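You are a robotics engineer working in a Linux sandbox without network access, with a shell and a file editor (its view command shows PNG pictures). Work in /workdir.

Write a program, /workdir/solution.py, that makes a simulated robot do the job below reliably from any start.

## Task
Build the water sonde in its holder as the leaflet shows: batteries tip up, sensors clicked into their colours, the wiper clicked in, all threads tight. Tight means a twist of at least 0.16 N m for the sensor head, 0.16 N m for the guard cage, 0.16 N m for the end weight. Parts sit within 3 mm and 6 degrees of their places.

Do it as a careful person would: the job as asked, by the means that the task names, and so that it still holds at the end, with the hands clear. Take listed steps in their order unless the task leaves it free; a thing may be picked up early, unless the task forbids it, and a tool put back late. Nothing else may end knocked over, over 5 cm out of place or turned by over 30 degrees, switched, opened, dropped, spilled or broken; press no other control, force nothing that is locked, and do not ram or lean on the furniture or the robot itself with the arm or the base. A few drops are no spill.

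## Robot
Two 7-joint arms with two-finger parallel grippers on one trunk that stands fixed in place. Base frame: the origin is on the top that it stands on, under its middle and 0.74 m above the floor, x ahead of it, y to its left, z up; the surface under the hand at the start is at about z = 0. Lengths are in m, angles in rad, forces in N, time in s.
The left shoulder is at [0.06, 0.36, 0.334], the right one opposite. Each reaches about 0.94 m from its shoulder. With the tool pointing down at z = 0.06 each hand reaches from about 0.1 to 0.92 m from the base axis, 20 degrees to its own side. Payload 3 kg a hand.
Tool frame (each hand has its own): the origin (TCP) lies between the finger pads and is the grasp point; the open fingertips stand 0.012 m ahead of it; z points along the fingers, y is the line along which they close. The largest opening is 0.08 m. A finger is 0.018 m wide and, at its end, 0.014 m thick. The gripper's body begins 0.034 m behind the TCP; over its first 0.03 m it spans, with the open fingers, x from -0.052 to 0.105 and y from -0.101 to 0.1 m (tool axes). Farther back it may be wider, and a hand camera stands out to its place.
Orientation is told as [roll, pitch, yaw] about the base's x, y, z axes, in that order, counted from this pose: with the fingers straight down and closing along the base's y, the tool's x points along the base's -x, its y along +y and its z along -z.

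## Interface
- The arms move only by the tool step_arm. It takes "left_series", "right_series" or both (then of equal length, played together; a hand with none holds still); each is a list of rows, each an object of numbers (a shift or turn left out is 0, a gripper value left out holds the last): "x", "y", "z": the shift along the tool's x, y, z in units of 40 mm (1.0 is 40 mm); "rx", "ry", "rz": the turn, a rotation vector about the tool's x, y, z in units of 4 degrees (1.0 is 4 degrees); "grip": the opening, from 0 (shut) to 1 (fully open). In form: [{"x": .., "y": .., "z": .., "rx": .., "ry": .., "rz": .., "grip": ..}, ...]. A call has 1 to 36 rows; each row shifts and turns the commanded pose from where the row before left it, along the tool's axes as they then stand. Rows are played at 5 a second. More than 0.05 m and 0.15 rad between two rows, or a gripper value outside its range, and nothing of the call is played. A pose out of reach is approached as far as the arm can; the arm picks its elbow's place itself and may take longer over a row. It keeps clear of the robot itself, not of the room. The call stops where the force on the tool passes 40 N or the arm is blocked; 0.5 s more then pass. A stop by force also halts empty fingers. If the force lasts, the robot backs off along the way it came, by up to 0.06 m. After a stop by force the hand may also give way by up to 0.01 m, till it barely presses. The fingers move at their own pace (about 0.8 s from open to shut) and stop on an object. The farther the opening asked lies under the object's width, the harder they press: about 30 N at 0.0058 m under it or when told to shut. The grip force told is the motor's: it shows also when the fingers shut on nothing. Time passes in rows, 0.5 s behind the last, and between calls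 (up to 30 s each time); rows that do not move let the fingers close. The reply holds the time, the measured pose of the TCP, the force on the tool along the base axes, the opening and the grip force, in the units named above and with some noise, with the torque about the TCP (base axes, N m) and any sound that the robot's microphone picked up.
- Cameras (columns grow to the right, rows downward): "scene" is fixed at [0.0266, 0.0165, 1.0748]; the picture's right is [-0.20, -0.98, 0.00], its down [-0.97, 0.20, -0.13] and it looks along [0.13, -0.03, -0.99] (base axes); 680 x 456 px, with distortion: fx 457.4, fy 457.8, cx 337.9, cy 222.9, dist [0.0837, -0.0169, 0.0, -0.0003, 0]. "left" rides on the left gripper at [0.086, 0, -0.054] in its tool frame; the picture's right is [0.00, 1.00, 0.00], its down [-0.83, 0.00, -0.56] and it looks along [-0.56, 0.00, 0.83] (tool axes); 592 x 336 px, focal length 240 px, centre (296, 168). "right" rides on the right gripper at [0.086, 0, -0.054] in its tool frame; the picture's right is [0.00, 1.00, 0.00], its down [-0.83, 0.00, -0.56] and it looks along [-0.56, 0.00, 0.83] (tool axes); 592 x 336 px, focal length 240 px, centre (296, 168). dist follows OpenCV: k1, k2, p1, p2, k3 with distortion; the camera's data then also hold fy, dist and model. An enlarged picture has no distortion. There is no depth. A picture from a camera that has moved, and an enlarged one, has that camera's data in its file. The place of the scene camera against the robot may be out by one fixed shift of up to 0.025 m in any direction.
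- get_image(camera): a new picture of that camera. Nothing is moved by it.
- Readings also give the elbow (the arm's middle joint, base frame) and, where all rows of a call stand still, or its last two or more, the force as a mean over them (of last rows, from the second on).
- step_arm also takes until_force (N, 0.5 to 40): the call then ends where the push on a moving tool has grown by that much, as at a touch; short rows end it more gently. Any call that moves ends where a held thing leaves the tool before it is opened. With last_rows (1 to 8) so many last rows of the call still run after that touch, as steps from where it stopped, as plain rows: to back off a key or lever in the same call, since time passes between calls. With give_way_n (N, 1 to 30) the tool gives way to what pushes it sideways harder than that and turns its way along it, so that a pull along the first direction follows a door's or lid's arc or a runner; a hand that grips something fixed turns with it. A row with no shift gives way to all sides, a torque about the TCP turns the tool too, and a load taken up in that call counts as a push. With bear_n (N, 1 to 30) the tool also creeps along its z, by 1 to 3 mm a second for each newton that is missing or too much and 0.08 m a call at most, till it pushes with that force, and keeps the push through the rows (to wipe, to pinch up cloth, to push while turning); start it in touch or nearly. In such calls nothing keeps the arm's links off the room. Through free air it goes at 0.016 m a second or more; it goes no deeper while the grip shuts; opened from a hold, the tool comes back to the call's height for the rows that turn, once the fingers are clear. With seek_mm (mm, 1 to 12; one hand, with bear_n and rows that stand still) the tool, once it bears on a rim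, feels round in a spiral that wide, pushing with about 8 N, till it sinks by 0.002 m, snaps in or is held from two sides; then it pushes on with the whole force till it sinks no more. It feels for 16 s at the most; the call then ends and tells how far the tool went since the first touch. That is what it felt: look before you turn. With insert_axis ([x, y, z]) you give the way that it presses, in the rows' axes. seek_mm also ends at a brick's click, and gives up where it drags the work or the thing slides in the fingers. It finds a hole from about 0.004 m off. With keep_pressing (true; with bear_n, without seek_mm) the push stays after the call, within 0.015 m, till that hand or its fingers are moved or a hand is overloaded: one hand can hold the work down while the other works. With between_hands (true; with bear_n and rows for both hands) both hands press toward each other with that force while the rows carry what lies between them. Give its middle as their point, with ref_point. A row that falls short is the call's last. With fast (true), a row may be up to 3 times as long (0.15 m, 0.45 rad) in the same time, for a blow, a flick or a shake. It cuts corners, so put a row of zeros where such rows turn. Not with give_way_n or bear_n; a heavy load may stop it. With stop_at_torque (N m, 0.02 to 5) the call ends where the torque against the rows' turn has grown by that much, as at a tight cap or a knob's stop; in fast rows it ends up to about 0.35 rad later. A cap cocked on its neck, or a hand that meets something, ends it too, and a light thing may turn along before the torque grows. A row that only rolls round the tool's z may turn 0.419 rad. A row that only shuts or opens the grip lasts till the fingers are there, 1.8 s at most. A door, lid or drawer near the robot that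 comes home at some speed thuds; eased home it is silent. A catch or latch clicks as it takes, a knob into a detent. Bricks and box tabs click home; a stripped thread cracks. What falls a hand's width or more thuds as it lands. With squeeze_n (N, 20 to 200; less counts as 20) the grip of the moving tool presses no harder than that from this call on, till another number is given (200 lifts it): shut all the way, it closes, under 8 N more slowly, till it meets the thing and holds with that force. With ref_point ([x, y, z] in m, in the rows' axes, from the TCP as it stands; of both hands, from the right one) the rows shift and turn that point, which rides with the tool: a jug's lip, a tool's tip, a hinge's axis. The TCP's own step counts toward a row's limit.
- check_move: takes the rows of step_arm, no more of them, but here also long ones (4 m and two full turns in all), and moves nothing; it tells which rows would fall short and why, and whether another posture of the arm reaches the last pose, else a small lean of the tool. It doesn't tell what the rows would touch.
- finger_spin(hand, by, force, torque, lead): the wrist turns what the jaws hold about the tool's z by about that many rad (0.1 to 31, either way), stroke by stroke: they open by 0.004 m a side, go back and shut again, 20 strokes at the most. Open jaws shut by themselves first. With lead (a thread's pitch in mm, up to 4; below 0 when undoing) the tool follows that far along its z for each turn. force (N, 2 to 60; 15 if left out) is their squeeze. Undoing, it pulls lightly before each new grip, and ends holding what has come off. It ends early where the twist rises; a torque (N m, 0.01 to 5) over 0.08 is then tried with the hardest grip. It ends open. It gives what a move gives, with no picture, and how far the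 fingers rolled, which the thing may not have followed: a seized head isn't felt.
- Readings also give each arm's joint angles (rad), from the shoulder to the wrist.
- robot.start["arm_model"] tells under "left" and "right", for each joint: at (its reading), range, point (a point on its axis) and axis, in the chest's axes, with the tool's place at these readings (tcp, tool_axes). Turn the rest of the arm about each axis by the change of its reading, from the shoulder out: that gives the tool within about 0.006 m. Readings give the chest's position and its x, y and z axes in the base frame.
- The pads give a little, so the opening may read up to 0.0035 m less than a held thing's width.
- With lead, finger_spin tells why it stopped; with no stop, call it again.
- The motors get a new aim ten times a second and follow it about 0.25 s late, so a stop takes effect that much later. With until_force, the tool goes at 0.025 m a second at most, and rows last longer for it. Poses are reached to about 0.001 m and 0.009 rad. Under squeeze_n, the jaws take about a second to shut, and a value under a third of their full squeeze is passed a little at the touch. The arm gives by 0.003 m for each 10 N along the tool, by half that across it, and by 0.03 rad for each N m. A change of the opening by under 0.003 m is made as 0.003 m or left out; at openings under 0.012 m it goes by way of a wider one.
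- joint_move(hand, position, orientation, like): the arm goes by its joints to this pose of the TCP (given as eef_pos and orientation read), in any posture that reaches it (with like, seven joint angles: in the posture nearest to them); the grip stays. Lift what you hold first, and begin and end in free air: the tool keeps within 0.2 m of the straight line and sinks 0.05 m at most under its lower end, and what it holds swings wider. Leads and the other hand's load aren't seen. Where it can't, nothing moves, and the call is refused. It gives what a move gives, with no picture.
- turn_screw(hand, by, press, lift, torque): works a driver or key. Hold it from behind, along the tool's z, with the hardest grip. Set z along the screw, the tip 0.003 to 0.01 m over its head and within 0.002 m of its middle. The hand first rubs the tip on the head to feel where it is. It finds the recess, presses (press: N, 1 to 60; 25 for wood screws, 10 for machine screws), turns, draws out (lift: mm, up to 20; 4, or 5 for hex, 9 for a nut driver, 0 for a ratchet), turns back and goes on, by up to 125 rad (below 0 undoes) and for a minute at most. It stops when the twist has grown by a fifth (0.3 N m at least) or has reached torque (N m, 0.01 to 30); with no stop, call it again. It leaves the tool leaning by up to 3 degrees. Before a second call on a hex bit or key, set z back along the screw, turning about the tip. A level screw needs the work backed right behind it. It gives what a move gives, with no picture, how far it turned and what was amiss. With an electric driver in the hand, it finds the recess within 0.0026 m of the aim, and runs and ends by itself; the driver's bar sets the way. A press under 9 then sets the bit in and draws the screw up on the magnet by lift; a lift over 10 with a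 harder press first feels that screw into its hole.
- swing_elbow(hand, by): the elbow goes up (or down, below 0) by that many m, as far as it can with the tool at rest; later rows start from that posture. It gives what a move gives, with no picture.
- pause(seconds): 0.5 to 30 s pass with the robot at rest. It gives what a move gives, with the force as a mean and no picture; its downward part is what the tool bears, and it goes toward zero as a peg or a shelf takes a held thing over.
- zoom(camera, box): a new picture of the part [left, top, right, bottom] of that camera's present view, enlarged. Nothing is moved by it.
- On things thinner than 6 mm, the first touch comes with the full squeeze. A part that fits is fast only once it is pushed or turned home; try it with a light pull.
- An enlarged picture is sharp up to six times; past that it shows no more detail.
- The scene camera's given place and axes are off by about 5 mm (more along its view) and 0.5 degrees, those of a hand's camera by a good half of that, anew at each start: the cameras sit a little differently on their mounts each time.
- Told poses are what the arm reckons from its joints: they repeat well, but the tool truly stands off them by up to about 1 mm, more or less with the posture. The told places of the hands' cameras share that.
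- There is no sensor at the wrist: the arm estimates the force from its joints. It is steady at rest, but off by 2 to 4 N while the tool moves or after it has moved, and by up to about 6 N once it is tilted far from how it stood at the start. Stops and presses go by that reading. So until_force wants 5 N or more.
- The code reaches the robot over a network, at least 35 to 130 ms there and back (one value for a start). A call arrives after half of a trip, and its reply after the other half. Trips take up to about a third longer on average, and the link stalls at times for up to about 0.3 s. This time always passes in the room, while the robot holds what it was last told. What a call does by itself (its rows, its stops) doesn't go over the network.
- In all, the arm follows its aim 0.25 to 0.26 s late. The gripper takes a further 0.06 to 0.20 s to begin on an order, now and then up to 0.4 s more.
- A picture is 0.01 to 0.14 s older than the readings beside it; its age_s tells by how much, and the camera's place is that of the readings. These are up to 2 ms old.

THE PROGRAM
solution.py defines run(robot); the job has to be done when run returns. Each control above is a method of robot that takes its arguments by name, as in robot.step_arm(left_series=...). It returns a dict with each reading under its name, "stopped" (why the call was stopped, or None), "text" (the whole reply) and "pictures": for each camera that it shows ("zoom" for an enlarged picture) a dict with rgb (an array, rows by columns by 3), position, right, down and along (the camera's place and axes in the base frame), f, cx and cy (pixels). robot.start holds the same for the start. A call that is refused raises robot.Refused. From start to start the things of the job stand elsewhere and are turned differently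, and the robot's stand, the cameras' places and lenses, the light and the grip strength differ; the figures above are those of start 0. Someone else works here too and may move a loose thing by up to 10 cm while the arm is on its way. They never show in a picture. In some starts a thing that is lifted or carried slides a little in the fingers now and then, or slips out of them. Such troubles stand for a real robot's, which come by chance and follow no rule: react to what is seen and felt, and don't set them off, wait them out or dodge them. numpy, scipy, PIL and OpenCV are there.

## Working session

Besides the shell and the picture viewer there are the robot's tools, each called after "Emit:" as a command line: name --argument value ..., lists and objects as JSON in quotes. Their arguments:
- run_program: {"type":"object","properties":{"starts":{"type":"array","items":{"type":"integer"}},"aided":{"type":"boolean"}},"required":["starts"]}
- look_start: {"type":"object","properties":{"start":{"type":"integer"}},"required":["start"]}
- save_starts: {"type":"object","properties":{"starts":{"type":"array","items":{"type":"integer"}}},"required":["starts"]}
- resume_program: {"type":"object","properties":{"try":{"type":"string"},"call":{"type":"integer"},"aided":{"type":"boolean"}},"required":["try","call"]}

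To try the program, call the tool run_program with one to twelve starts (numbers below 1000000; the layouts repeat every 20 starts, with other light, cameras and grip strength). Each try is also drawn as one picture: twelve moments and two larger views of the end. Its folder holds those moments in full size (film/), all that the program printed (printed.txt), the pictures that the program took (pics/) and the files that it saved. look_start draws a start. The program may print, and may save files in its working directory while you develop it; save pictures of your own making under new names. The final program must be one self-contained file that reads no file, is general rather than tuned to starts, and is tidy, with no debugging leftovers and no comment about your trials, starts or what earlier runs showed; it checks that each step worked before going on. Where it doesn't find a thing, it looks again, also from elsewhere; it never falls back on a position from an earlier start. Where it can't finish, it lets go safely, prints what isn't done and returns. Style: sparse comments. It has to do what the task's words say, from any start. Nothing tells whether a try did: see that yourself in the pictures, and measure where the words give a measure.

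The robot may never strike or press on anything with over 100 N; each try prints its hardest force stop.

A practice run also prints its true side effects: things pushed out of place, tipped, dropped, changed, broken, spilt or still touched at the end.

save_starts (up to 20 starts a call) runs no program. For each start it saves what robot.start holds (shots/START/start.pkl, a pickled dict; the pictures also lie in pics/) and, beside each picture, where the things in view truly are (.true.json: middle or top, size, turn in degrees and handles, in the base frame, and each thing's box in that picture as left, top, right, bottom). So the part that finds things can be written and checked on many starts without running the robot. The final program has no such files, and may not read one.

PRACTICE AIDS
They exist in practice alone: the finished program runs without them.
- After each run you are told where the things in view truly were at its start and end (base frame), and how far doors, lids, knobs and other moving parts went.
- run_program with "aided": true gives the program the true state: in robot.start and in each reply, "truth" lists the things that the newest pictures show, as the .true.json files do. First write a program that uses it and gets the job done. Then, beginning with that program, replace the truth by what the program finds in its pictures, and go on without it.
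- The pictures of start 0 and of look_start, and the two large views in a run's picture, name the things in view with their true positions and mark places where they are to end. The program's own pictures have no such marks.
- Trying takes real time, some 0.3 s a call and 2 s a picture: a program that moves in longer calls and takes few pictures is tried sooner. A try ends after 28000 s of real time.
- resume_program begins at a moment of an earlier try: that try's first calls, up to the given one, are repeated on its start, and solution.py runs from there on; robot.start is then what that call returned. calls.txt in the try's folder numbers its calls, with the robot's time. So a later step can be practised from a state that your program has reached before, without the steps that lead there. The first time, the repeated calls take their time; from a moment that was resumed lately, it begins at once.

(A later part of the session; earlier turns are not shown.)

```bash
cd /workdir && cat src/a_base.py src/b_shapes.py src/d_arm.py
```

```text
"""Builds the water sonde in its holder. Lengths are in m unless a table says mm."""
import copy
import itertools
from contextlib import contextmanager, suppress
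from dataclasses import dataclass, replace
from functools import cached_property

import cv2
import numpy as np
from scipy.sparse.csgraph import dijkstra
from scipy.spatial import cKDTree
from scipy.spatial.transform import Rotation

MM = 0.001
X, Y, Z = np.eye(3)
DOWN = np.diag([-1.0, 1.0, -1.0])
HANDS = ("left", "right")


class Trouble(Exception):
    """A step did not work; it may be tried again."""


def unit(v):
    return v / np.maximum(np.linalg.norm(v, axis=-1, keepdims=True), 1e-12)


def norm(v):
    return float(np.linalg.norm(v))


def turn(vector):
    return Rotation.from_rotvec(vector).as_matrix()


def rotvec(matrix):
    return Rotation.from_matrix(matrix).as_rotvec()


def angle(a, b):
    return float(np.arccos(np.clip(unit(a) @ unit(b), -1, 1)))


def swing(a, b):
    """The shortest turn that takes direction a to direction b."""
    axis = np.cross(a, b)
    if norm(axis) < 1e-9:
        axis = np.cross(a, X if abs(a[0]) < 0.9 else Y)
    return turn(unit(axis) * angle(a, b))


def circle(count, start=0.0):
    t = start + np.arange(count) * 2 * np.pi / count
    return np.stack([np.cos(t), np.sin(t), 0 * t], 1)


class Pose:
    """A place p and axes r (columns)."""

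    def __init__(self, p, r=None):
        self.p = np.array(p, float)
        self.r = np.eye(3) if r is None else np.array(r, float)

    def __matmul__(self, other):
        return Pose(self.p + self.r @ other.p, self.r @ other.r)

    def __call__(self, points):
        return np.asarray(points) @ self.r.T + self.p

    def inverse(self):
        return Pose(-self.p @ self.r, self.r.T)

    def local(self, points):
        return (np.asarray(points) - self.p) @ self.r

    def moved(self, shift):
        return Pose(self.p + shift, self.r)

    def turned(self, rotation, about):
        return Pose(about + rotation @ (self.p - about), rotation @ self.r)

    @property
    def axis(self):
        return self.r[:, 2]

    @property
    def yaw(self):
        return float(np.arctan2(self.r[1, 0], self.r[0, 0]))


def upright(p, yaw=0.0):
    return Pose(p, turn(Z * yaw))


def from_above(p, yaw):
    return Pose(p, turn(Z * yaw) @ DOWN)


# ---------------------------------------------------------------- shapes

class Drum:
    """A cylinder along z, in mm. With no height it is a mark on a face."""

    def __init__(self, low, high, radius, colour, at=(0, 0, 0), sharp=True):
        self.mark, self.colour, self.sharp = high == low, colour, sharp
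        self.centre = np.array([at[0], at[1], (low + high) / 2]) * MM
        self.half = np.array([radius, radius, (high - low) / 2 + (0.1 / radius if self.mark else 0)]) * MM

    def span(self, eye, rays, shrink):
        """Where each ray enters and leaves."""
        eye, (radius, _, half) = eye - self.centre, self.half - shrink
        a = rays[:, 0] ** 2 + rays[:, 1] ** 2
        b = rays[:, :2] @ eye[:2]
        square = b * b - a * (eye[:2] @ eye[:2] - radius ** 2)
        root = np.sqrt(np.maximum(square, 0))
        middle, spread = -eye[2] / rays[:, 2], half / abs(rays[:, 2])
        return np.maximum((-b - root) / a, middle - spread), np.minimum((-b + root) / a, middle + spread)

    def edges(self, eye):
        """Points on the rims and flanks as seen from the eye, and the edges' directions."""
        eye, (radius, _, half) = eye - self.centre, self.half
        bearing = np.arctan2(eye[1], eye[0])
        ring = circle(int(np.clip(radius / MM * 3, 16, 48)), bearing)
        points = [ring * radius + Z * z for z in ([half] if self.mark else [-half, half])]
        along = [np.cross(Z, ring)] * len(points)
        if not self.mark:
            heights = np.linspace(-half, half, int(np.clip(half / MM, 6, 16)))[1:-1, None] * Z
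            for side in (-1, 1):
                flank = circle(1, bearing + side * np.arccos(min(1, radius / max(norm(eye[:2]), 1e-9))))
                points.append(flank * radius + heights)
                along.append(np.tile(Z, (len(heights), 1)))
        return np.vstack(points) + self.centre, np.vstack(along)

    def skin(self, step):
        radius, _, half = self.half
        points = [circle(int(max(8, 6.3 * radius / step))) * radius + Z * z for z in spaced(-half, half, step)]
        for r in spaced(0, radius, step)[:-1]:
            points += [circle(1 + int(6.3 * r / step)) * r + Z * z for z in (-half, half)]
        return np.vstack(points) + self.centre


class Box:
    """A box between two corners, in mm."""
    mark = False

    def __init__(self, low, high, colour, sharp=True):
        self.centre = (np.array(low) + high) / 2 * MM
        self.half = abs(np.array(high) - low) / 2 * MM
        self.colour, self.sharp = colour, sharp

    def span(self, eye, rays, shrink):
        middle, spread = (self.centre - eye) / rays, (self.half - shrink) / abs(rays)
        return (middle - spread).max(1), (middle + spread).min(1)

    def edges(self, eye):
        points, along = [], []
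        for k, direction in enumerate(np.eye(3)):
            run = np.linspace(-0.75, 0.75, int(np.clip(self.half[k] / MM / 2, 2, 14)))[:, None] * direction
            for corner in itertools.product((-1.0, 1.0), repeat=2):
                points.append(self.centre + self.half * (np.insert(corner, k, 0) + run))
                along.append(np.tile(direction, (len(run), 1)))
        return np.vstack(points), np.vstack(along)

    def skin(self, step):
        points = np.stack(np.meshgrid(*[spaced(-h, h, step) for h in self.half]), -1).reshape(-1, 3)
        return points[(abs(points) > self.half - 1e-9).any(1)] + self.centre


def spaced(low, high, step):
    return np.linspace(low, high, 1 + int(np.ceil(abs(high - low) / step)))


def cast(solids, eye, rays, shrink=0.0):
    """How far each ray gets, and the index of the solid that it meets (-1 for none)."""
    rays = np.where(abs(rays) < 1e-9, 1e-9, rays)
    depth, index = np.full(len(rays), np.inf), np.full(len(rays), -1)
    for k, solid in enumerate(solids):
        near, far = solid.span(eye, rays, shrink)
        hit = (near < far) & (near > 0) & (near < depth)
        depth[hit], index[hit] = near[hit], k
    return depth, index


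@dataclass(eq=False)
class Kind:
    """A sort of thing. Its frame stands in its foot, with z along it. Figures in mm."""
    solids: list
    length: float
    cue: str                 # the colour that a search starts from
    period: float = 0.0      # turn about z after which it looks the same; 0: round
    grip: float = 0.0        # where the TCP is when it is held from its top
    sides: tuple = ()        # where it can be held when it lies
    lying: tuple = ()        # heights of its axis at foot and top when it lies
    stands: tuple = (1,)     # 1: it can stand on its foot, -1: on its top

    def __post_init__(self):
        self.length, self.grip = self.length * MM, self.grip * MM
        self.bodies = [s for s in self.solids if not s.mark]
        self.skin = np.vstack([s.skin(0.006 if s.half.max() < 0.045 else 0.01) for s in self.bodies])
        self.middle = Z * self.length / 2
        self.size = float(np.linalg.norm(self.skin - self.middle, axis=1).max())
        self.step = float(np.clip(max(min(s.half[:2].max() for s in self.bodies[:2]) / 4.5, self.size / 18), 0.003, 0.009))

    def width(self, low, high):
        """The largest diameter between two heights."""
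        drums = [s for s in self.bodies if isinstance(s, Drum)]
        return 2 * max([s.half[0] for s in drums if abs(s.centre[2] - (low + high) / 2) < s.half[2] + abs(high - low) / 2],
                       default=0.0)


def sensor(colour, length):
    solids = [Drum(1, 12, 3.7, "any"), Drum(12, 28, 6.05, "black"), Drum(28, length, 6.05, colour),
              Drum(length, length, 3.3, "any", sharp=False)]
    return Kind(solids, length, colour, grip=length - 4, sides=(20,), lying=(6, 6), stands=())


SENSOR_COLOURS = ("red", "yellow", "green", "white")
CELL_HOLES, SENSOR_HOLES, RINGS = circle(4) * 15.4, circle(4) * 16.6, 59.3

HOLDER = Kind([Box((-49.1, -59.8, 0), (49.1, 59.8, 9.5), "grey")]
              + [Box((s * 26, -33.15, 9.5), (s * 33.15, 33.15, 20.85), "black") for s in (-1, 1)]
              + [Box((-33.15, s * 26, 9.5), (33.15, s * 33.15, 20.85), "black") for s in (-1, 1)], 21, "grey", np.pi)
HOUSING = Kind([Box((-24.15, -24.15, 0), (24.15, 24.15, 14.4), "black"), Drum(14.4, 62.7, 29, "blue"),
                Drum(62.7, 74, 25.75, "black"), Drum(74, 74, 4.55, "black")]
               + [Drum(74, 74, 7.3, "black", at) for at in CELL_HOLES],
               74, "blue", np.pi / 2, grip=54, sides=(28,), lying=(29, 29), stands=(1, -1))
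CAPSULE = Kind([Drum(0, 52, 4.2, "orange"), Drum(52, 61.2, 7.2, "orange")],
               61, "orange", grip=61, sides=(16,), lying=(4, 7.3), stands=(-1,))
BATTERY = Kind([Drum(0, 36.5, 7, "green"), Drum(36.5, 49.5, 7, "white")],
               50, "green", grip=48, sides=(11,), lying=(7, 7), stands=(1, -1))
HEAD = Kind([Drum(0, 46.6, 29, "blue"), Drum(46.6, 58, 25.6, "black")]
            + [Drum(RINGS, RINGS, 8, colour, at) for at, colour in zip(SENSOR_HOLES, SENSOR_COLOURS)]
            + [Drum(RINGS, RINGS, 5, "black", at) for at in SENSOR_HOLES],
            58, "blue", 2 * np.pi, grip=40, sides=(12,), lying=(29, 29), stands=(1, -1))
SENSORS = [sensor(colour, length) for colour, length in zip(SENSOR_COLOURS, (53, 61, 69, 77))]
WIPER = Kind([Drum(0, 11, 3.76, "white"), Drum(11, 82, 5.08, "white"), Drum(82, 94, 6.7, "black"),
              Box((-22, -2.5, 82), (22, 2.5, 86), "black")] + [Box((s * 10, -2, 78), (s * 21, 2, 82), "yellow") for s in (-1, 1)],
             94, "black", np.pi, grip=95, sides=(40, 25, 55, 70, 12), lying=(4.8, 7), stands=(-1,))
CAGE = Kind([Drum(0, 18, 29, "black"), Drum(18, 80.5, 29, "any", sharp=False), Drum(80.5, 98.5, 29, "black")],
            98.5, "black", grip=94, sides=(10,), lying=(29, 29))
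WEIGHT = Kind([Drum(0, 7.7, 25.5, "any"), Drum(7.7, 17.7, 29.2, "any"), Drum(17.7, 17.7, 27, "white", sharp=False)],
              20, "white", grip=21.5, sides=(-5,), stands=(1, -1))
BLOCKS = [Kind([Box((-68, -48, 0), (68, 48, top), "any"), Box((-68, -48, top), (68, 48, top + 0.1), "plain", sharp=False)],
               top, "plain", np.pi) for top in (23, 29)]
HOLE_FLOOR = 5 * MM
LEAFLET = Kind([Box((0, -220, 0), (1, 220, 282), "white")], 282, "white")
LEAFLET_LEAN = turn(Y * np.radians(20))


# ---------------------------------------------------------------- the arms' geometry

class Chain:
    """Kinematics of one arm, for many postures at once."""

    def __init__(self, model, chest):
        self.at = np.array(model["at"])
        self.low, self.high = np.array(model["range"]).T
        self.points, self.axes = np.array(model["point"]) + chest, unit(np.array(model["axis"]))
        self.tcp = np.array(model["tcp"]) + chest
        self.tool = Rotation.from_matrix(np.array(model["tool_axes"]).T).as_matrix()
        self.crosses = np.array([np.cross(np.eye(3), axis) for axis in self.axes])
        self.shoulder = self.points[0]

    def forward(self, q):
        """The tool's place and axes, and each joint's point and axis."""
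        change = np.atleast_2d(q) - self.at
        r, shift = np.eye(3)[None], np.zeros((len(change), 3))
        points, axes = np.empty((2, len(change), 7, 3))
        for j, cross in enumerate(self.crosses):
            points[:, j], axes[:, j] = r @ self.points[j] + shift, r @ self.axes[j]
            t = change[:, j, None, None]
            r = r @ (np.eye(3) + np.sin(t) * cross + (1 - np.cos(t)) * (cross @ cross))
            shift = points[:, j] - r @ self.points[j]
        return r @ self.tcp + shift, r @ self.tool, points, axes

    def pose(self, q):
        p, r, _, _ = self.forward(q)
        return Pose(p[0], r[0])

    def solve(self, poses, q, rounds=8, wrap=False):
        """Postures near q for these poses, and which of them are sound."""
        goal_p, goal_r = np.array([pose.p for pose in poses]), np.array([pose.r for pose in poses])
        q = np.array(np.broadcast_to(q, (len(poses), 7)))
        low, high = self.low + 0.02, self.high - 0.02
        for _ in range(rounds):
            p, r, points, axes = self.forward(q)
            error = np.hstack([goal_p - p, 0.4 * rotvec(goal_r @ r.transpose(0, 2, 1))])
            rates = np.concatenate([np.cross(axes, p[:, None] - points), 0.4 * axes], 2)
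            step = (rates @ np.linalg.solve(rates.transpose(0, 2, 1) @ rates + 1e-4 * np.eye(6), error[..., None]))[..., 0]
            q += step / np.maximum(abs(step).max(1, keepdims=True) / 0.5, 1)
            q[:, :6] = np.clip(q[:, :6], low[:6], high[:6])
        if wrap:
            middle = (low[6] + high[6]) / 2
            q[:, 6] = (q[:, 6] - middle + np.pi) % (2 * np.pi) - np.pi + middle
        return q, (np.linalg.norm(error, axis=1) < 1e-3) & (self.room(q) > 0.06)

    def room(self, q):
        return np.minimum(q - self.low, self.high - q).min(-1)

    def postures(self, poses, swivels=(0.0, 0.7, -0.7, 1.4, -1.4)):
        """Sound postures for the poses with the elbow in several places, and the index of each one's pose."""
        index = np.repeat(np.arange(len(poses)), len(swivels))
        swivel = np.tile(swivels, len(poses))
        wrist = np.array([pose(-0.2 * Z) for pose in poses])[index] - self.shoulder
        q = np.tile([0.0, 0.3, 0.0, 2.2, 0.0, 0.7, 0.0], (len(index), 1))
        q[:, 0], q[:, 2] = np.arctan2(wrist[:, 1], wrist[:, 0]) * self.axes[0, 2] - 0.8 * swivel, swivel
        _, r, _, axes = self.forward(q)
        goal = np.array([pose.r[:, 1] for pose in poses])[index]
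        q[:, 6] = np.arctan2((np.cross(r[:, :, 1], goal) * axes[:, 6]).sum(1), (r[:, :, 1] * goal).sum(1))
        q, sound = self.solve([poses[k] for k in index], q, 14, wrap=True)
        return q[sound], index[sound]

    def strain(self, q):
        """A cost for awkward postures."""
        return 0.25 * abs(q[..., 2]) + 0.15 * abs(q[..., 4]) + 4 * np.maximum(0.3 - self.room(q), 0)

    def balls(self, q):
        """The tool's place and axes, and the centres of the balls that enclose the links."""
        p, r, points, axes = self.forward(q)
        upper, elbow, wrist, last, along = points[:, 2], points[:, 3], points[:, 4], points[:, 6], r[:, :, 2]
        fore = axes[:, 4] * np.sign(((wrist - elbow) * axes[:, 4]).sum(1, keepdims=True))
        centres = [points[:, 0] + (upper - points[:, 0]) * t for t in (0.4, 0.6, 0.8)]
        centres += [elbow + axes[:, 3] * t for t in (-0.06, 0, 0.06)]
        centres += [wrist - fore * t for t in (0.31, 0.25, 0.19)]
        centres += [wrist - fore * t + axes[:, 5] * s for t in (0.13, 0.07) for s in (-0.06, 0, 0.06)]
        centres += [wrist + axes[:, 5] * s for s in (-0.065, 0, 0.065)]
        centres += [last - along * t for t in (0.15, 0.11, 0.07, 0.035)]
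        return p, r, np.stack(centres, 1)
< truncated lines 329-337 >
...any"), Box((-160, -100, 0), (0, 100, 140), "any"), Drum(150, 250, 70, "any")]


def hand_solids(opening):
    half = opening / 2 / MM
    fingers = [Box((-9, s * half, -8), (9, s * (half + 14), 12), "any") for s in (-1, 1)]
    fingers += [Box((-10, s * (half + 3), -26), (10, s * (half + 25), -8), "any") for s in (-1, 1)]
    return fingers + [Box((-12, -half - 30, -34), (12, half + 30, -26), "any")] + HAND_BODY


def skin_of(solids, step):
    return np.vstack([solid.skin(step) for solid in solids])


def ball_skins(centres, radii):
    k = np.arange(60) + 0.5
    z = 1 - k / 30
    sphere = np.stack([np.sqrt(1 - z * z) * np.cos(2.4 * k), np.sqrt(1 - z * z) * np.sin(2.4 * k), z], 1)
    return centres[:, None] + np.reshape(radii, (-1, 1, 1)) * sphere


def hand_slack(p, r, opening, points):
    """For each tool pose, the least room between the hand and the points, beyond what each piece must keep."""
    solids = hand_solids(opening)
    centres, halves = (np.float32([getattr(s, name) for s in solids]) for name in ("centre", "half"))
    keep = np.array([0.001] * 4 + [0.003] + [0.006] * len(HAND_BODY))
    slack = np.full(len(p), 0.06)
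    for at in range(0, len(p), 12):
        here = slice(at, at + 12)
        near = points[((points > p[here].min(0) - 0.19) & (points < p[here].max(0) + 0.19)).all(1)]
        if len(near):
            local = np.float32(r[here].transpose(0, 2, 1) @ (near[None] - p[here, None]).transpose(0, 2, 1))
            for centre, half, margin in zip(centres, halves, keep):
                out = np.maximum(abs(local - centre[:, None]) - half[:, None], 0)
                slack[here] = np.minimum(slack[here], np.sqrt((out * out).sum(1).min(1)) - margin)
    return slack


class Obstacles:
    """What one arm has to keep clear of, as points."""

    def __init__(self, chain, points):
        base = np.vstack([skin_of(ARM_BASE, 0.02), Drum(260, 400, 100, "any").skin(0.02)]) + chain.shoulder * [1, 1, 0]
        self.chain, self.points = chain, np.vstack([points, base])
        self.others, self.all = cKDTree(points), cKDTree(self.points)

    def slack(self, q, opening, load=None, floor=0.0):
        """For each posture, the room to spare; below 0 it is too close. The load is in the tool's frame."""
        p, r, balls = self.chain.balls(q)
        gaps = np.hstack([self.others.query(balls[:, :FOREARM], distance_upper_bound=0.15)[0],
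                          self.all.query(balls[:, FOREARM:], distance_upper_bound=0.15)[0]])
        slack = (np.minimum(gaps, balls[:, :, 2]) - BALL_RADII).min(1) - 0.008
        low = skin_of(hand_solids(opening), 1.0)
        if load is not None:
            carried = p[:, None] + load @ r.transpose(0, 2, 1)
            slack = np.minimum(slack, self.all.query(carried, distance_upper_bound=0.07)[0].min(1) - 0.005)
            low = np.vstack([low, load])
        heights = (p[:, 2, None] + r[:, 2] @ low.T).min(1) - floor
        slack = np.minimum(slack, np.where(heights < 0, heights, np.inf))
        live = slack > -0.005
        slack[live] = np.minimum(slack[live], hand_slack(p[live], r[live], opening, self.points))
        return slack

    def follow(self, q, ways, opening, load=None):
        """Takes each posture through its way, a list of poses. Returns the last postures and the least slacks."""
        slack, q = np.full(len(q), np.inf), np.array(q)
        for poses in zip(*ways):
            live = np.flatnonzero(slack > 0)
            if len(live):
                q[live], sound = self.chain.solve([poses[k] for k in live], q[live], 5)
                slack[live] = np.minimum(slack[live], np.where(sound, self.slack(q[live], opening, load), -1))
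        return q, slack

    def stops(self, start, goal, tight):
        """Postures worth passing through between these two."""
        nodes, shifts = [], [Z * rise for rise in (0.05, 0.12, 0.22)]
        shifts += [0.07 * side + Z * rise for side in circle(6) for rise in (0.03, 0.16)] * tight
        for q in (start, goal, (start + goal) / 2):
            shifted, sound = self.chain.solve([self.chain.pose(q).moved(shift) for shift in shifts], q, 10)
            nodes += list(shifted[sound])
        for first, roll in itertools.product(np.linspace(start[0], goal[0], 4), (start[6], goal[6])):
            nodes += [np.array([first, lean, 0, bend, 0, np.pi - lean - bend, roll]) for lean, bend in ((-0.55, 2.45), (-0.1, 2.0))]
        return np.array(nodes)

    def route(self, start, goal, opening, load, blocked=()):
        """Postures from start to goal between which the joints can move evenly, or None. Wide berths come first."""
        chain, both = self.chain, np.array([start, goal])
        ends, end_slacks = chain.forward(both)[0], self.slack(both, opening, load)
        solid = np.vstack([skin_of(hand_solids(opening), 1.0)] + ([] if load is None else [load]))
        floor = min([0.09] + [chain.pose(q)(solid)[:, 2].min() - 0.012 for q in both])

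        def free(q, growth, berth):
            apart = np.linalg.norm(chain.forward(q)[0][:, None] - ends, axis=2)
            roomy = self.slack(q, opening, load, floor) >= np.minimum((end_slacks + growth * apart).min(1), berth) - 0.003
            return roomy & np.all([abs(q - posture)[:, :4].max(1) > 0.06 for posture in blocked], 0)

        def passable(a, b, *rule):
            t = np.linspace(0, 1, 3 + int((abs(b - a) * [14, 14, 10, 12, 6, 6, 4]).max() * 1.6))[:, None]
            q = a + (b - a) * t
            p = chain.forward(q)[0]
            if np.linalg.norm(p - p[0] - (p[-1] - p[0]) * t, axis=1).max() > 0.17 or p[:, 2].min() < p[[0, -1], 2].min() - 0.04:
                return False
            return all(free(q[k::3], *rule).all() for k in (1, 2, 0))

        for tight, rule in ((False, (0.15, 0.025)), (True, (0.08, 0.015)), (True, (0.0, 0.004))):
            nodes = self.stops(start, goal, tight)
            nodes = np.vstack([both, nodes[free(nodes, *rule)]])
            costs = abs(nodes[:, None] - nodes).max(2) + 0.7
            checked = set()
            for _ in range(200):
                total, before = dijkstra(costs, indices=0, return_predecessors=True)
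                if not np.isfinite(total[1]):
                    break
                way = [1]
                while way[0] != 0:
                    way.insert(0, before[way[0]])
                for leg in zip(way, way[1:]):
                    if leg not in checked and not passable(nodes[leg[0]], nodes[leg[1]], *rule):
                        costs[leg] = np.inf
                        break
                    checked.add(leg)
                else:
                    return list(nodes[way[1:]])
        return None


# ---------------------------------------------------------------- driving an arm

class Slipped(Trouble):
    """The held part is gone."""


class Refused(Trouble):
    """The robot would not make a move."""


class Blocked(Trouble):
    """An arm cannot get to a posture on its route."""

    def __init__(self, posture):
        super().__init__("the way is blocked")
        self.posture = posture


class Arm:
    def __init__(self, link, name):
        self.link, self.name = link, name
        self.chain = Chain(link.model[name], np.array(link.readings["chest position"]))
        self.aim = self.pose
        self.mount = Pose(np.zeros(3))
        self.part = self.way = None
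        self.dead_ends = []      # postures to which no route was found

    def reading(self, what):
        return np.array(self.link.readings[f"{self.name}_{what}"], float)

    @property
    def pose(self):
        return Pose(self.reading("eef_pos"), Rotation.from_euler("xyz", self.reading("orientation")).as_matrix() @ DOWN)

    @property
    def q(self):
        return self.reading("joint angles")

    @property
    def width(self):
        return float(self.reading("width"))

    @property
    def load(self):
        return None if self.part is None else self.part.hold(self.part.kind.skin[::3])

    def skin(self, q=None, opening=None):
        """Points on the arm, the hand and what it holds."""
        p, r, balls = self.chain.balls(self.q if q is None else q)
        axis = self.chain.forward(self.q if q is None else q)[3][0, 1]
        centres = np.vstack([balls[0], self.chain.shoulder + np.outer([-0.06, 0, 0.06], axis)])
        solids = hand_solids(self.width if opening is None else opening)
        hand = [skin_of(solids[:5], 0.005), skin_of(solids[5:], 0.012)] + ([] if self.part is None else [self.load])
        return np.vstack([ball_skins(centres, np.append(BALL_RADII, [0.075] * 3)).reshape(-1, 3),
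                          skin_of(ARM_BASE, 0.02) + self.chain.shoulder * [1, 1, 0], Pose(p[0], r[0])(np.vstack(hand))])

    def command(self, control, aim, **arguments):
        """Runs a control that moves this arm and keeps track of the commanded pose."""
        reply = self.link.call(control, **arguments)
        pose = self.pose
        free = norm(self.reading("force")) < 7
        astray = free and (norm(pose.p - aim.p) > 0.003 or norm(rotvec(pose.r.T @ aim.r)) > 0.03)
        self.aim = pose if reply["stopped"] or astray else aim
        for arm in self.link.arms:
            if arm.part is not None and ("left the tool" in (reply["stopped"] or "") or arm.width < 0.004):
                part = arm.disown()
                part.lose(upset=True)
                raise Slipped(f"the {part.name} left the {arm.name} hand")
        return reply

    def disown(self):
        part, self.part = self.part, None
        part.pose, part.hold = self.pose @ part.hold, None
        return part

    def rows(self, rows, aim=None, **options):
        return self.command("step_arm", aim or self.aim, **{self.name + "_series": rows}, **options)

    def move(self, goal, step=0.02, rest=0, **options):
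        """Goes straight to a pose. Returns the last reply."""
        whole = rotvec(self.aim.r.T @ goal.r)
        count = max(1, int(np.ceil(max(norm(goal.p - self.aim.p) / step, norm(whole) / 0.12))))
        shift, spin = (goal.p - self.aim.p) / count, turn(whole / count)
        for done in range(0, count, 33):
            aim, rows = self.aim, []
            for _ in range(min(33, count - done)):
                row = np.append(shift @ aim.r / 0.04, np.degrees(whole / count) / 4)
                rows.append(dict(zip(("x", "y", "z", "rx", "ry", "rz"), row.tolist())))
                aim = Pose(aim.p + shift, aim.r @ spin)
            reply = self.rows(rows + [{"x": 0.0}] * rest, aim, **options)
            if reply["stopped"]:
                break
        return reply

    def go(self, goal, step=0.02, **options):
        """Goes straight to a pose through free air."""
        for _ in range(2):
            reply = self.move(goal, step, **options)
            if norm(self.pose.p - goal.p) < 0.004:
                return
            if norm(self.reading("force")) > 8:
                break
        raise Trouble(f"the {self.name} hand did not get there: {reply['stopped'] or 'out of reach'}")

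    def settle(self, goal):
        """Trims the place to a fraction of a millimetre."""
        for _ in range(3):
            error = goal.p - self.pose.p
            if norm(error - goal.axis * (error @ goal.axis)) < 0.0004 and norm(error) < 0.001:
                break
            self.move(self.aim.moved(0.8 * error))

    def roll(self, by, **options):
        count = max(1, int(np.ceil(abs(by) / 0.3)))
        return self.rows([{"rz": float(np.degrees(by / count) / 4)}] * count, self.aim @ upright(0 * Z, by), **options)

    def spin(self, by, **options):
        reply = self.command("finger_spin", self.aim, hand=self.name, by=by, **options)
        self.aim = self.pose
        return reply

    def close(self, squeeze=200):
        self.rows([{"grip": 0.0}] + [{"x": 0.0}] * 2, squeeze_n=squeeze)

    def open(self, opening):
        for _ in range(3):
            if abs(self.width - opening) < 0.0025:
                return
            self.rows([{"grip": float(np.clip(opening / OPEN, 0, 1))}, {"x": 0.0}], squeeze_n=200)
        raise Trouble(f"the {self.name} fingers are stuck")

    def swing_to(self, q, halvings=4):
        """Moves the joints evenly to a posture. Close to the other arm, where that is refused, it goes in short straight pieces."""
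        goal = self.chain.pose(q)
        try:
            self.command("joint_move", goal, hand=self.name, position=goal.p.tolist(), like=q.tolist(),
                         orientation=Rotation.from_matrix(goal.r @ DOWN).as_euler("xyz").tolist())
        except Refused:
            if halvings and (norm(goal.p - self.pose.p) > 0.07 or norm(rotvec(goal.r.T @ self.pose.r)) > 0.4):
                self.swing_to((self.q + q) / 2, halvings - 1)
                self.swing_to(q, halvings - 1)
            else:
                self.move(goal)
        if norm(self.pose.p - goal.p) > 0.01:
            raise Blocked(q)

    def look(self, points):
        """A picture from the hand's camera, enlarged round these points."""
        whole = self.link.hand_view(self.name, self.pose)
        pixels = np.clip(whole.project(points), 0, whole.size)
        low, high = pixels.min(0) - 8, pixels.max(0) + 8
        half = whole.size / 2 * np.clip(((high - low) / whole.size).max(), 0.2, 1)
        middle = np.clip((low + high) / 2, half, whole.size - half)
        return self.zoom(np.append(middle - half, middle + half))

    def zoom(self, box):
        reply = self.link.call("zoom", camera=self.name, box=np.round(box).astype(int).tolist())
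        return self.view_of(reply["pictures"]["zoom"])

    def view_of(self, picture):
        view = View.of(picture)
        view.eye = view.eye @ self.mount
        fingers = hand_solids(self.width)[:5]
        view.screens.append((fingers, self.pose))
        for solid in fingers[:4]:
            view.hide(self.pose(solid.skin(1.0)), 0.002)
        return view


class Link:
    """The robot's controls and its latest readings."""

    def __init__(self, robot):
        self.robot, self.readings, self.sounds = robot, robot.start, ""
        self.model = robot.start["arm_model"]
        self.cameras = {name: View.of(robot.start["pictures"][name]) for name in HANDS}
        self.arms = [Arm(self, name) for name in HANDS]
        self.mounts = {arm.name: arm.pose.inverse() @ self.cameras[arm.name].eye for arm in self.arms}

    def call(self, control, **arguments):
        try:
            reply = getattr(self.robot, control)(**arguments)
        except self.robot.Refused as refusal:
            raise Refused(str(refusal)) from None
        if "left_eef_pos" in reply:
            self.readings = reply
            self.sounds += str(reply.get("heard") or "")
        return reply

    def hand_view(self, name, pose):
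        """The geometry of a hand camera's view with the tool at that pose."""
        first = self.cameras[name]
        return View(first.rgb, pose @ self.mounts[name], first.f, first.centre)
```

```bash
cd /workdir && sed -n 78,96p src/d_arm.py && cat src/e_world.py src/f_bench.py
```

```text
        centres += [wrist - fore * t + axes[:, 5] * s for t in (0.13, 0.07) for s in (-0.06, 0, 0.06)]
        centres += [wrist + axes[:, 5] * s for s in (-0.065, 0, 0.065)]
        centres += [last - along * t for t in (0.15, 0.11, 0.07, 0.035)]
        return p, r, np.stack(centres, 1)


BALL_RADII = np.array([72] * 3 + [68] * 3 + [66] * 3 + [48] * 6 + [58] * 3 + [52, 52, 50, 50]) * MM
FOREARM, OPEN = 9, 0.08
HAND_BODY = [Box((-32, -102, -150), (32, 102, -34), "any"), Box((-53, -22, -80), (0, 22, -34), "any"),
             Box((0, -25, -110), (106, 25, -34), "any")]
POST = [Drum(0, 45, 51, "any"), Drum(45, 90, 42, "any"), Box((-90, -29, 88), (77, 29, 110), "any"),
        Drum(110, 780, 15, "any"), Box((-20, -50, 690), (50, 50, 780), "any")]
ARM_BASE = [Drum(0, 150, 78, "any"), Box((-160, -100, 0), (0, 100, 140), "any"), Drum(150, 250, 70, "any")]


def hand_solids(opening):
    half = opening / 2 / MM
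    fingers = [Box((-9, s * half, -8), (9, s * (half + 14), 12), "any") for s in (-1, 1)]
    fingers += [Box((-10, s * (half + 3), -26), (10, s * (half + 25), -8), "any") for s in (-1, 1)]


# ---------------------------------------------------------------- the things on the table

TABLE_MIDDLE, TABLE_HALF = np.array([0.42, 0.0]), np.array([0.41, 0.68])
FOUND, SURE = 0.5, 0.62


@dataclass(eq=False)
class Thing:
    name: str
    kind: Kind
    carrier: "Thing" = None  # what it is built onto
    seats: tuple = ()        # its possible places in the carrier's frame, in mm
    joint: str = "push"      # or "click" or "thread"
    pose: Pose = None        # None while it is not found
    hold: Pose = None        # its pose in the tool's frame while a hand has it
    seat: Pose = None        # the seat that it was put in
    lost_at: np.ndarray = None
    upset: bool = False      # it may have fallen over
    misfit: bool = False     # it is in its seat, but has to come out again
    turned: bool = False     # its thread has been worked on since it was put in
    built: bool = False

    def lose(self, upset=False):
        self.lost_at, self.upset = self.middle, self.upset or upset
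        self.pose, self.seat, self.misfit = None, None, False

    @property
    def offsets(self):
        """How far from its axis the TCP may hold it, so that the fingers miss its neighbours in the sonde."""
        return (0.003, -0.003) if norm(self.seats[0][:2]) > 0 else (0.0,)

    @property
    def middle(self):
        return self.pose(self.kind.middle)

    @property
    def skin(self):
        return self.pose(self.kind.skin)


def spins(kind, period):
    count = max(1, int(np.ceil(period * kind.size / (2 * kind.step))))
    return [turn(Z * period * k / count) for k in range(count)]


def standing(kind, floor=0.0, end=1):
    r = np.eye(3) if end > 0 else turn(X * np.pi)
    return [Pose(Z * (floor + (end < 0) * kind.length), spin @ r) for spin in spins(kind, kind.period)]


def lying(kind, floor=0.0):
    if not kind.lying:
        return []
    low, high = np.array(kind.lying) * MM
    r = turn(X * np.arccos((high - low) / kind.length))
    return [Pose(Z * (floor + low), spin @ r) for spin in spins(kind, 2 * np.pi)]


def cued(view, kind, places, height):
    """The places round which the kind's cue colour shows."""
    cue = np.uint8(view.odds[LOOKS[kind.cue]].reshape(view.hidden.shape) > 128) & (1 - view.hidden)
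    apart = cv2.distanceTransform(1 - cv2.morphologyEx(cue, cv2.MORPH_OPEN, np.ones((3, 3), np.uint8)), cv2.DIST_L2, 3)
    spots = places * [1, 1, 0] + Z * height
    depth = view.eye.local(spots)[:, 2]
    return places[(apart.ravel()[view.cells(spots)[:, 0]] * depth / view.f < 0.7 * kind.size) & (depth > 0.03)
                  & (abs(view.project(spots) - view.size / 2) < view.size / 2).all(1)]


def find_leaflet(views):
    """The leaflet's face, by the line that it draws on the mat with its foot and its flanks."""
    front = np.outer(np.linspace(-0.2, 0.2, 20), Y)
    flanks = np.array([[0, y, z] for y in (-0.21, 0.21) for z in np.linspace(0.01, 0.1, 8)]) @ LEAFLET_LEAN.T
    rim, outward = np.vstack([front, flanks]), np.vstack([np.tile(-X, (20, 1)), np.sign(flanks) * Y * 2])
    mats = [np.where(view.hidden.ravel(), np.nan, view.odds[LOOKS["mat"]] / np.float32(255)) for view in views]
    pose, score = upright(np.append(TABLE_MIDDLE, 0)), 0.0
    for reach, step, yaws in ((0.55, 0.014, np.arange(-0.36, 0.37, 0.06)), (0.024, 0.004, np.arange(-0.06, 0.061, 0.015))):
        places, fits = grid_round(pose.p, reach, step), []
        for r in (turn(Z * yaw) @ pose.r for yaw in yaws):
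            steps = [mat[view.cells(places, (rim + step * outward) @ r.T)] - mat[view.cells(places, (rim - step * outward) @ r.T)]
                     for view, mat in zip(views, mats)]
            scores = np.nan_to_num(np.fmax.reduce(steps)).mean(1)
            fits.append((scores.max(), Pose(places[scores.argmax()], r)))
        score, pose = max(fits, key=lambda fit: fit[0])
    return score, Pose(pose.p, pose.r @ LEAFLET_LEAN)


class World:
    """What is known of the table."""

    def __init__(self):
        self.leaflet, self.holder = Thing("leaflet", LEAFLET), Thing("holder", HOLDER)
        self.blocks = [Thing("block", BLOCKS[1]) for _ in range(2)]
        self.housing = Thing("battery housing", HOUSING, self.holder, [8 * Z])
        self.capsule = Thing("drying capsule", CAPSULE, self.housing, [40 * Z])
        self.batteries = [Thing("battery", BATTERY, self.housing, CELL_HOLES + 40 * Z) for _ in CELL_HOLES]
        self.head = Thing("sensor head", HEAD, self.housing, [62.4 * Z], "thread")
        self.sensors = [Thing(colour + " sensor", kind, self.head, [hole + 46.9 * Z], "click")
                        for colour, kind, hole in zip(SENSOR_COLOURS, SENSORS, SENSOR_HOLES)]
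        self.wiper = Thing("wiper", WIPER, self.head, [46.9 * Z], "click")
        self.cage = Thing("guard cage", CAGE, self.head, [46.6 * Z], "thread")
        self.weight = Thing("end weight", WEIGHT, self.cage, [90.8 * Z], "thread")
        self.parts = [self.housing, self.capsule, *self.batteries, self.head, *self.sensors, self.wiper, self.cage, self.weight]
        self.things = [self.leaflet, self.holder, *self.blocks, self.head, self.housing, self.cage, self.weight,
                       self.capsule, *self.sensors, *self.batteries, self.wiper]

    def placed(self, but=()):
        return [t for t in self.things if t.pose is not None and t.hold is None and t not in but]

    def sonde(self):
        return [self.holder] + [part for part in self.parts if part.seat is not None]

    def free_seats(self, part):
        taken = [other.seat.p for other in self.sonde() if other.kind is part.kind and other is not part]
        return [seat * MM for seat in part.seats if all(norm(seat * MM - p) > MM for p in taken)]

    def expect_in_seat(self, part):
        """A part that was lost right over a seat is taken to be in it, which is felt for next."""
        for point in self.free_seats(part):
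            if part.pose is None and norm((part.carrier.pose(point) - part.lost_at)[:2]) < 0.008:
                part.seat, part.turned = Pose(point), False
                part.pose = part.carrier.pose @ Pose([*point[:2], part.carrier.kind.length])

    def shift(self, thing, pose):
        """Corrects a thing's pose, and those of all that is built onto it."""
        change, thing.pose = pose @ thing.pose.inverse(), pose
        for part in self.sonde():
            if part.carrier is thing:
                self.shift(part, change @ part.pose)

    @contextmanager
    def at_turn_of(self, part):
        """Within this, things stand as they will when it is the part's turn."""
        earlier = [(other, other.pose) for other in self.parts[:self.parts.index(part)] if other.seat is None]
        for other, _ in earlier:
            other.seat = Pose(self.free_seats(other)[0])
            other.pose = other.carrier.pose @ other.seat
        try:
            yield
        finally:
            for other, pose in earlier:
                other.seat, other.pose = None, pose

    def block_under(self, point):
        return next((b for b in self.blocks if b.pose is not None and self.covers(b, point[None])[0]), None)

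    @staticmethod
    def covers(support, places):
        return (abs(support.pose.local(places))[:, :2] < support.kind.bodies[0].half[:2]).all(1)

    def hide(self, view, things):
        for thing in things:
            if thing not in self.blocks:
                view.hide(thing.skin[::2], 0.002)

    def find(self, view, thing, middle, reach, anyhow=True):
        """The best fit (score, pose) of a thing within reach of a point: resting as it usually does, or anyhow."""
        kind = thing.kind
        places = grid_round(middle * [1, 1, 0], reach, kind.step)
        places = places[(abs(places[:, :2] - TABLE_MIDDLE) < TABLE_HALF).all(1)]
        rests = []
        for block in (b for b in self.blocks if b.pose is not None and b is not thing):
            over, top = self.covers(block, places), block.kind.length
            if kind is CAPSULE or kind in SENSORS:
                rests.append((standing(kind, HOLE_FLOOR), places[over], top))
            if kind.lying and kind.size < 0.06:
                rests.append((lying(kind, top), places[over], top))
            places = places[~over]
        rests += [(standing(kind, 0.0, end), places, -1) for end in kind.stands] + [(lying(kind), places, -1)]
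        alike = reach > 0.05 and kind in (WIPER, CAGE, WEIGHT)
        bare = view.without([b.skin for b in self.blocks if b.pose is not None]) if alike else view
        fits = [(0.0, None)]
        for poses, places, cut in rests:
            if poses and len(places) and (anyhow or self.usual(kind, poses[0], cut)):
                seen = bare if cut < 0 else view
                places = cued(seen, kind, places, poses[0](kind.middle)[2])
                fits += search(seen, kind, poses, places, kind.step, cut) if len(places) else []
        return max(fits, key=lambda fit: fit[0])

    @staticmethod
    def usual(kind, pose, cut):
        return abs(pose.axis[2]) < 0.5 and cut < 0 if kind in (WIPER, CAGE) else pose.axis[2] > 0.5

    def best(self, views, thing, middle=None, reach=0.7, anyhow=True):
        """The best fit (score, pose) in any of the views. The usual rests come first unless the thing was upset."""
        if thing is self.leaflet:
            return find_leaflet(views)
        for every in [True] if thing.upset else [False, True][:1 + anyhow]:
            score, pose = max((self.find(view, thing, view.eye.p if middle is None else middle, reach, every) for view in views),
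                              key=lambda fit: fit[0])
            if score > SURE:
                break
        return score, pose

    def spot(self, views, things):
        """Looks over whole views for these things. Returns those that are missing or in doubt."""
        for thing in things:
            thing.pose = None
        views, doubtful = [view.without([]) for view in views], []
        for view in views:
            self.hide(view, self.placed())
        for anyhow, least in ((False, SURE), (True, FOUND)):
            for thing in (t for t in self.things if t in things and t.pose is None):
                score, pose = self.best(views, thing, anyhow=anyhow)
                if anyhow and (score < SURE or not thing.upset):
                    doubtful.append(thing)
                if score > least:
                    thing.pose = pose
                    for view in views:
                        self.hide(view, [thing])
                    if thing is self.capsule and (block := self.block_under(thing.middle)):
                        block.kind = BLOCKS[0]
        return doubtful

    def points(self, but=()):
        """Points on all that stands on the table, on the shelf room behind the leaflet and on the wall."""
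        if self.leaflet.pose is None:
            return Box((400, -600, 0), (900, 600, 280), "any").skin(0.03)
        foot = upright(self.leaflet.pose.p, self.leaflet.pose.yaw)
        back = foot(Pose([0.193, 0, 0], LEAFLET_LEAN.T)(LEAFLET.skin[::4]))
        behind = skin_of([Box((130, -700, 0), (240, 700, 140), "any"), Box((240, -900, 0), (240, 900, 900), "any")], 0.03)
        return np.vstack([back, behind + X * foot.p[0]] + [thing.skin for thing in self.placed(but)])


# ---------------------------------------------------------------- moving about and looking

PARK = np.array([-2.0, -0.35, 0.0, 2.3, 0.0, 1.19, -0.8])
POST_SKIN = skin_of(POST, 0.01)
# Places of a hand's camera for a view of the table: x, y toward the hand's own side, z, and the hand's yaw.
LOOKOUTS = [(0.3, 0.27, 0.65, 0.0), (0.45, 0.05, 0.55, np.pi), (0.35, 0.52, 0.55, 0.0), (0.45, 0.35, 0.55, np.pi / 2)]
TILES = [(left, top, left + 240, top + 136) for left in (58, 294) for top in (0, 132)]


def viewpoint(point, yaw, height):
    """A pose with the fingers down at that height, from which the hand's camera has the point well in view."""
    pose = from_above([point[0], point[1], height], yaw)
    return pose.moved(pose.r[:, 0] * (0.53 * (height + 0.054 - point[2]) - 0.086))


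def fit_mount(world, views):
    """The holder's pose, and the error that these views of it share."""
    fits = [(view, *world.find(view, world.holder, world.holder.middle, 0.03)) for view in views]
    fits = [(view, pose) for view, score, pose in fits if score > FOUND]
    if len(fits) < 3:
        raise Trouble("the holder was not seen from enough sides")
    rates = np.vstack([np.hstack([np.eye(2), -view.eye.r[:2]]) for view, _ in fits])
    solution = np.linalg.lstsq(rates, np.hstack([pose.p[:2] for _, pose in fits]), rcond=0.05)[0]
    shift = Pose(solution[2:])
    for view in views:
        view.eye = view.eye @ shift
    pose = Pose(np.append(solution[:2], 0), fits[0][1].r)
    pose, share, mount = fit_edges(views, HOLDER, pose, [3, 3, 0, 0, 0, 3], reach=4, mount_slack=[4] * 3 + [0.6] * 3)
    if share < 0.45:
        raise Trouble("the views of the holder disagree")
    return pose, shift @ mount


class Bench:
    """The two arms at the table."""

    def __init__(self, robot):
        self.link, self.world = Link(robot), World()
        self.arms = self.link.arms

    def other(self, arm):
        return self.arms[1 - self.arms.index(arm)]

    def obstacles(self, arm, other_q=None, but=()):
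        return Obstacles(arm.chain, np.vstack([POST_SKIN, self.other(arm).skin(other_q), self.world.points(but)]))

    def travel(self, arm, q):
        """Takes the arm to a posture, round whatever is in the way."""
        blocked = []
        while len(blocked) < 3 and (way := self.obstacles(arm).route(arm.q, q, arm.width, arm.load, blocked)):
            try:
                for step in way:
                    arm.swing_to(step)
                self.link.call("pause", seconds=0.5)
                return
            except Blocked as block:
                blocked.append(block.posture)
        arm.dead_ends.append(q)
        raise Trouble(f"the {arm.name} arm finds no way")

    @staticmethod
    def parked(arm):
        return norm(arm.pose.p - arm.chain.pose(PARK).p) < 0.03

    def park(self, arm):
        if not self.parked(arm):
            self.travel(arm, PARK)

    def visit(self, arm, poses):
        """Goes to the handiest of these poses in free air. Returns whether one could be reached."""
        q, _ = arm.chain.postures(poses)
        if len(q):
            q = q[self.obstacles(arm).slack(q, arm.width, arm.load) > 0.015]
        if len(q):
            self.travel(arm, q[(arm.chain.strain(q) + 0.2 * abs(q - arm.q).max(1)).argmin()])
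        return len(q) > 0

    def overview(self, arm, lookout):
        """A view of the table from a lookout, or None."""
        x, y, z, yaw = lookout
        eye = np.array([x, y * np.sign(arm.chain.shoulder[1]), z])
        axes = [from_above(eye, yaw + aside).r @ turn(Y * np.radians(20)) for aside in (0.0, 0.15, -0.15)]
        if not self.visit(arm, [Pose(eye - r @ self.link.mounts[arm.name].p, r) for r in axes]):
            return None
        view = table_view([arm.zoom(box) for box in TILES])
        for solid in POST[:3]:
            view.hide(solid.skin(1.0))
        for each in self.arms:
            view.hide(ARM_BASE[0].skin(1.0) + each.chain.shoulder * [1, 1, 0])
        return view

    def calibrate(self, arm):
        """Finds how the hand's camera sits on its mount, from views of the holder on all sides."""
        holder, views = self.world.holder, []
        for yaw, height in ((-np.pi, 0.24), (-np.pi, 0.14), (-np.pi / 2, 0.14), (0, 0.14), (0, 0.24), (np.pi / 2, 0.24)):
            if self.visit(arm, [viewpoint(holder.middle, yaw + aside, height) for aside in (0, 0.3, -0.3)]):
                views.append(arm.look(holder.skin))
                views[-1].screens += [(t.kind.bodies, t.pose) for t in self.world.placed([holder])]
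        holder.pose, mount = fit_mount(self.world, views)
        arm.mount = arm.mount @ mount

    def survey(self, things, rounds=1):
        """Looks over the table for these things, from at least so many lookouts and from more while one is in doubt."""
        views = []
        for number, lookout in enumerate(LOOKOUTS, 1):
            for arm in self.arms:
                with suppress(Trouble):
                    if self.world.leaflet.pose is not None:
                        self.park(self.other(arm))
                    views += filter(None, [self.overview(arm, lookout)])
            if views and number >= min(rounds, len(LOOKOUTS)):
                things = self.world.spot(views, things)
                if not things or number > 1 and all(thing.pose is not None for thing in things):
                    return

    def search(self, part, rounds):
        """Finds a part that is not where it was: first near that place, then anywhere."""
        world = self.world
        for yaw in (0, np.pi / 2, -np.pi / 2)[:2 * (part.lost_at is not None)]:
            arm = self.arms[int(part.lost_at[1] < 0)]
            self.park(self.other(arm))
            middle = part.lost_at * [1, 1, 0]
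            if self.visit(arm, [viewpoint(middle, yaw + aside, 0.33) for aside in (0, 0.5, -0.5, np.pi)]):
                view = arm.look(middle + circle(8) * 0.15)
                view.hide(POST[0].skin(1.0))
                world.hide(view, world.placed())
                score, pose = world.best([view], part, middle, 0.14)
                if score > SURE:
                    part.pose = pose
                    return
        self.survey(world.blocks + [other for other in world.parts if other.seat is None], rounds)
        if part.pose is None:
            raise Trouble(f"the {part.name} is nowhere to be seen")
```

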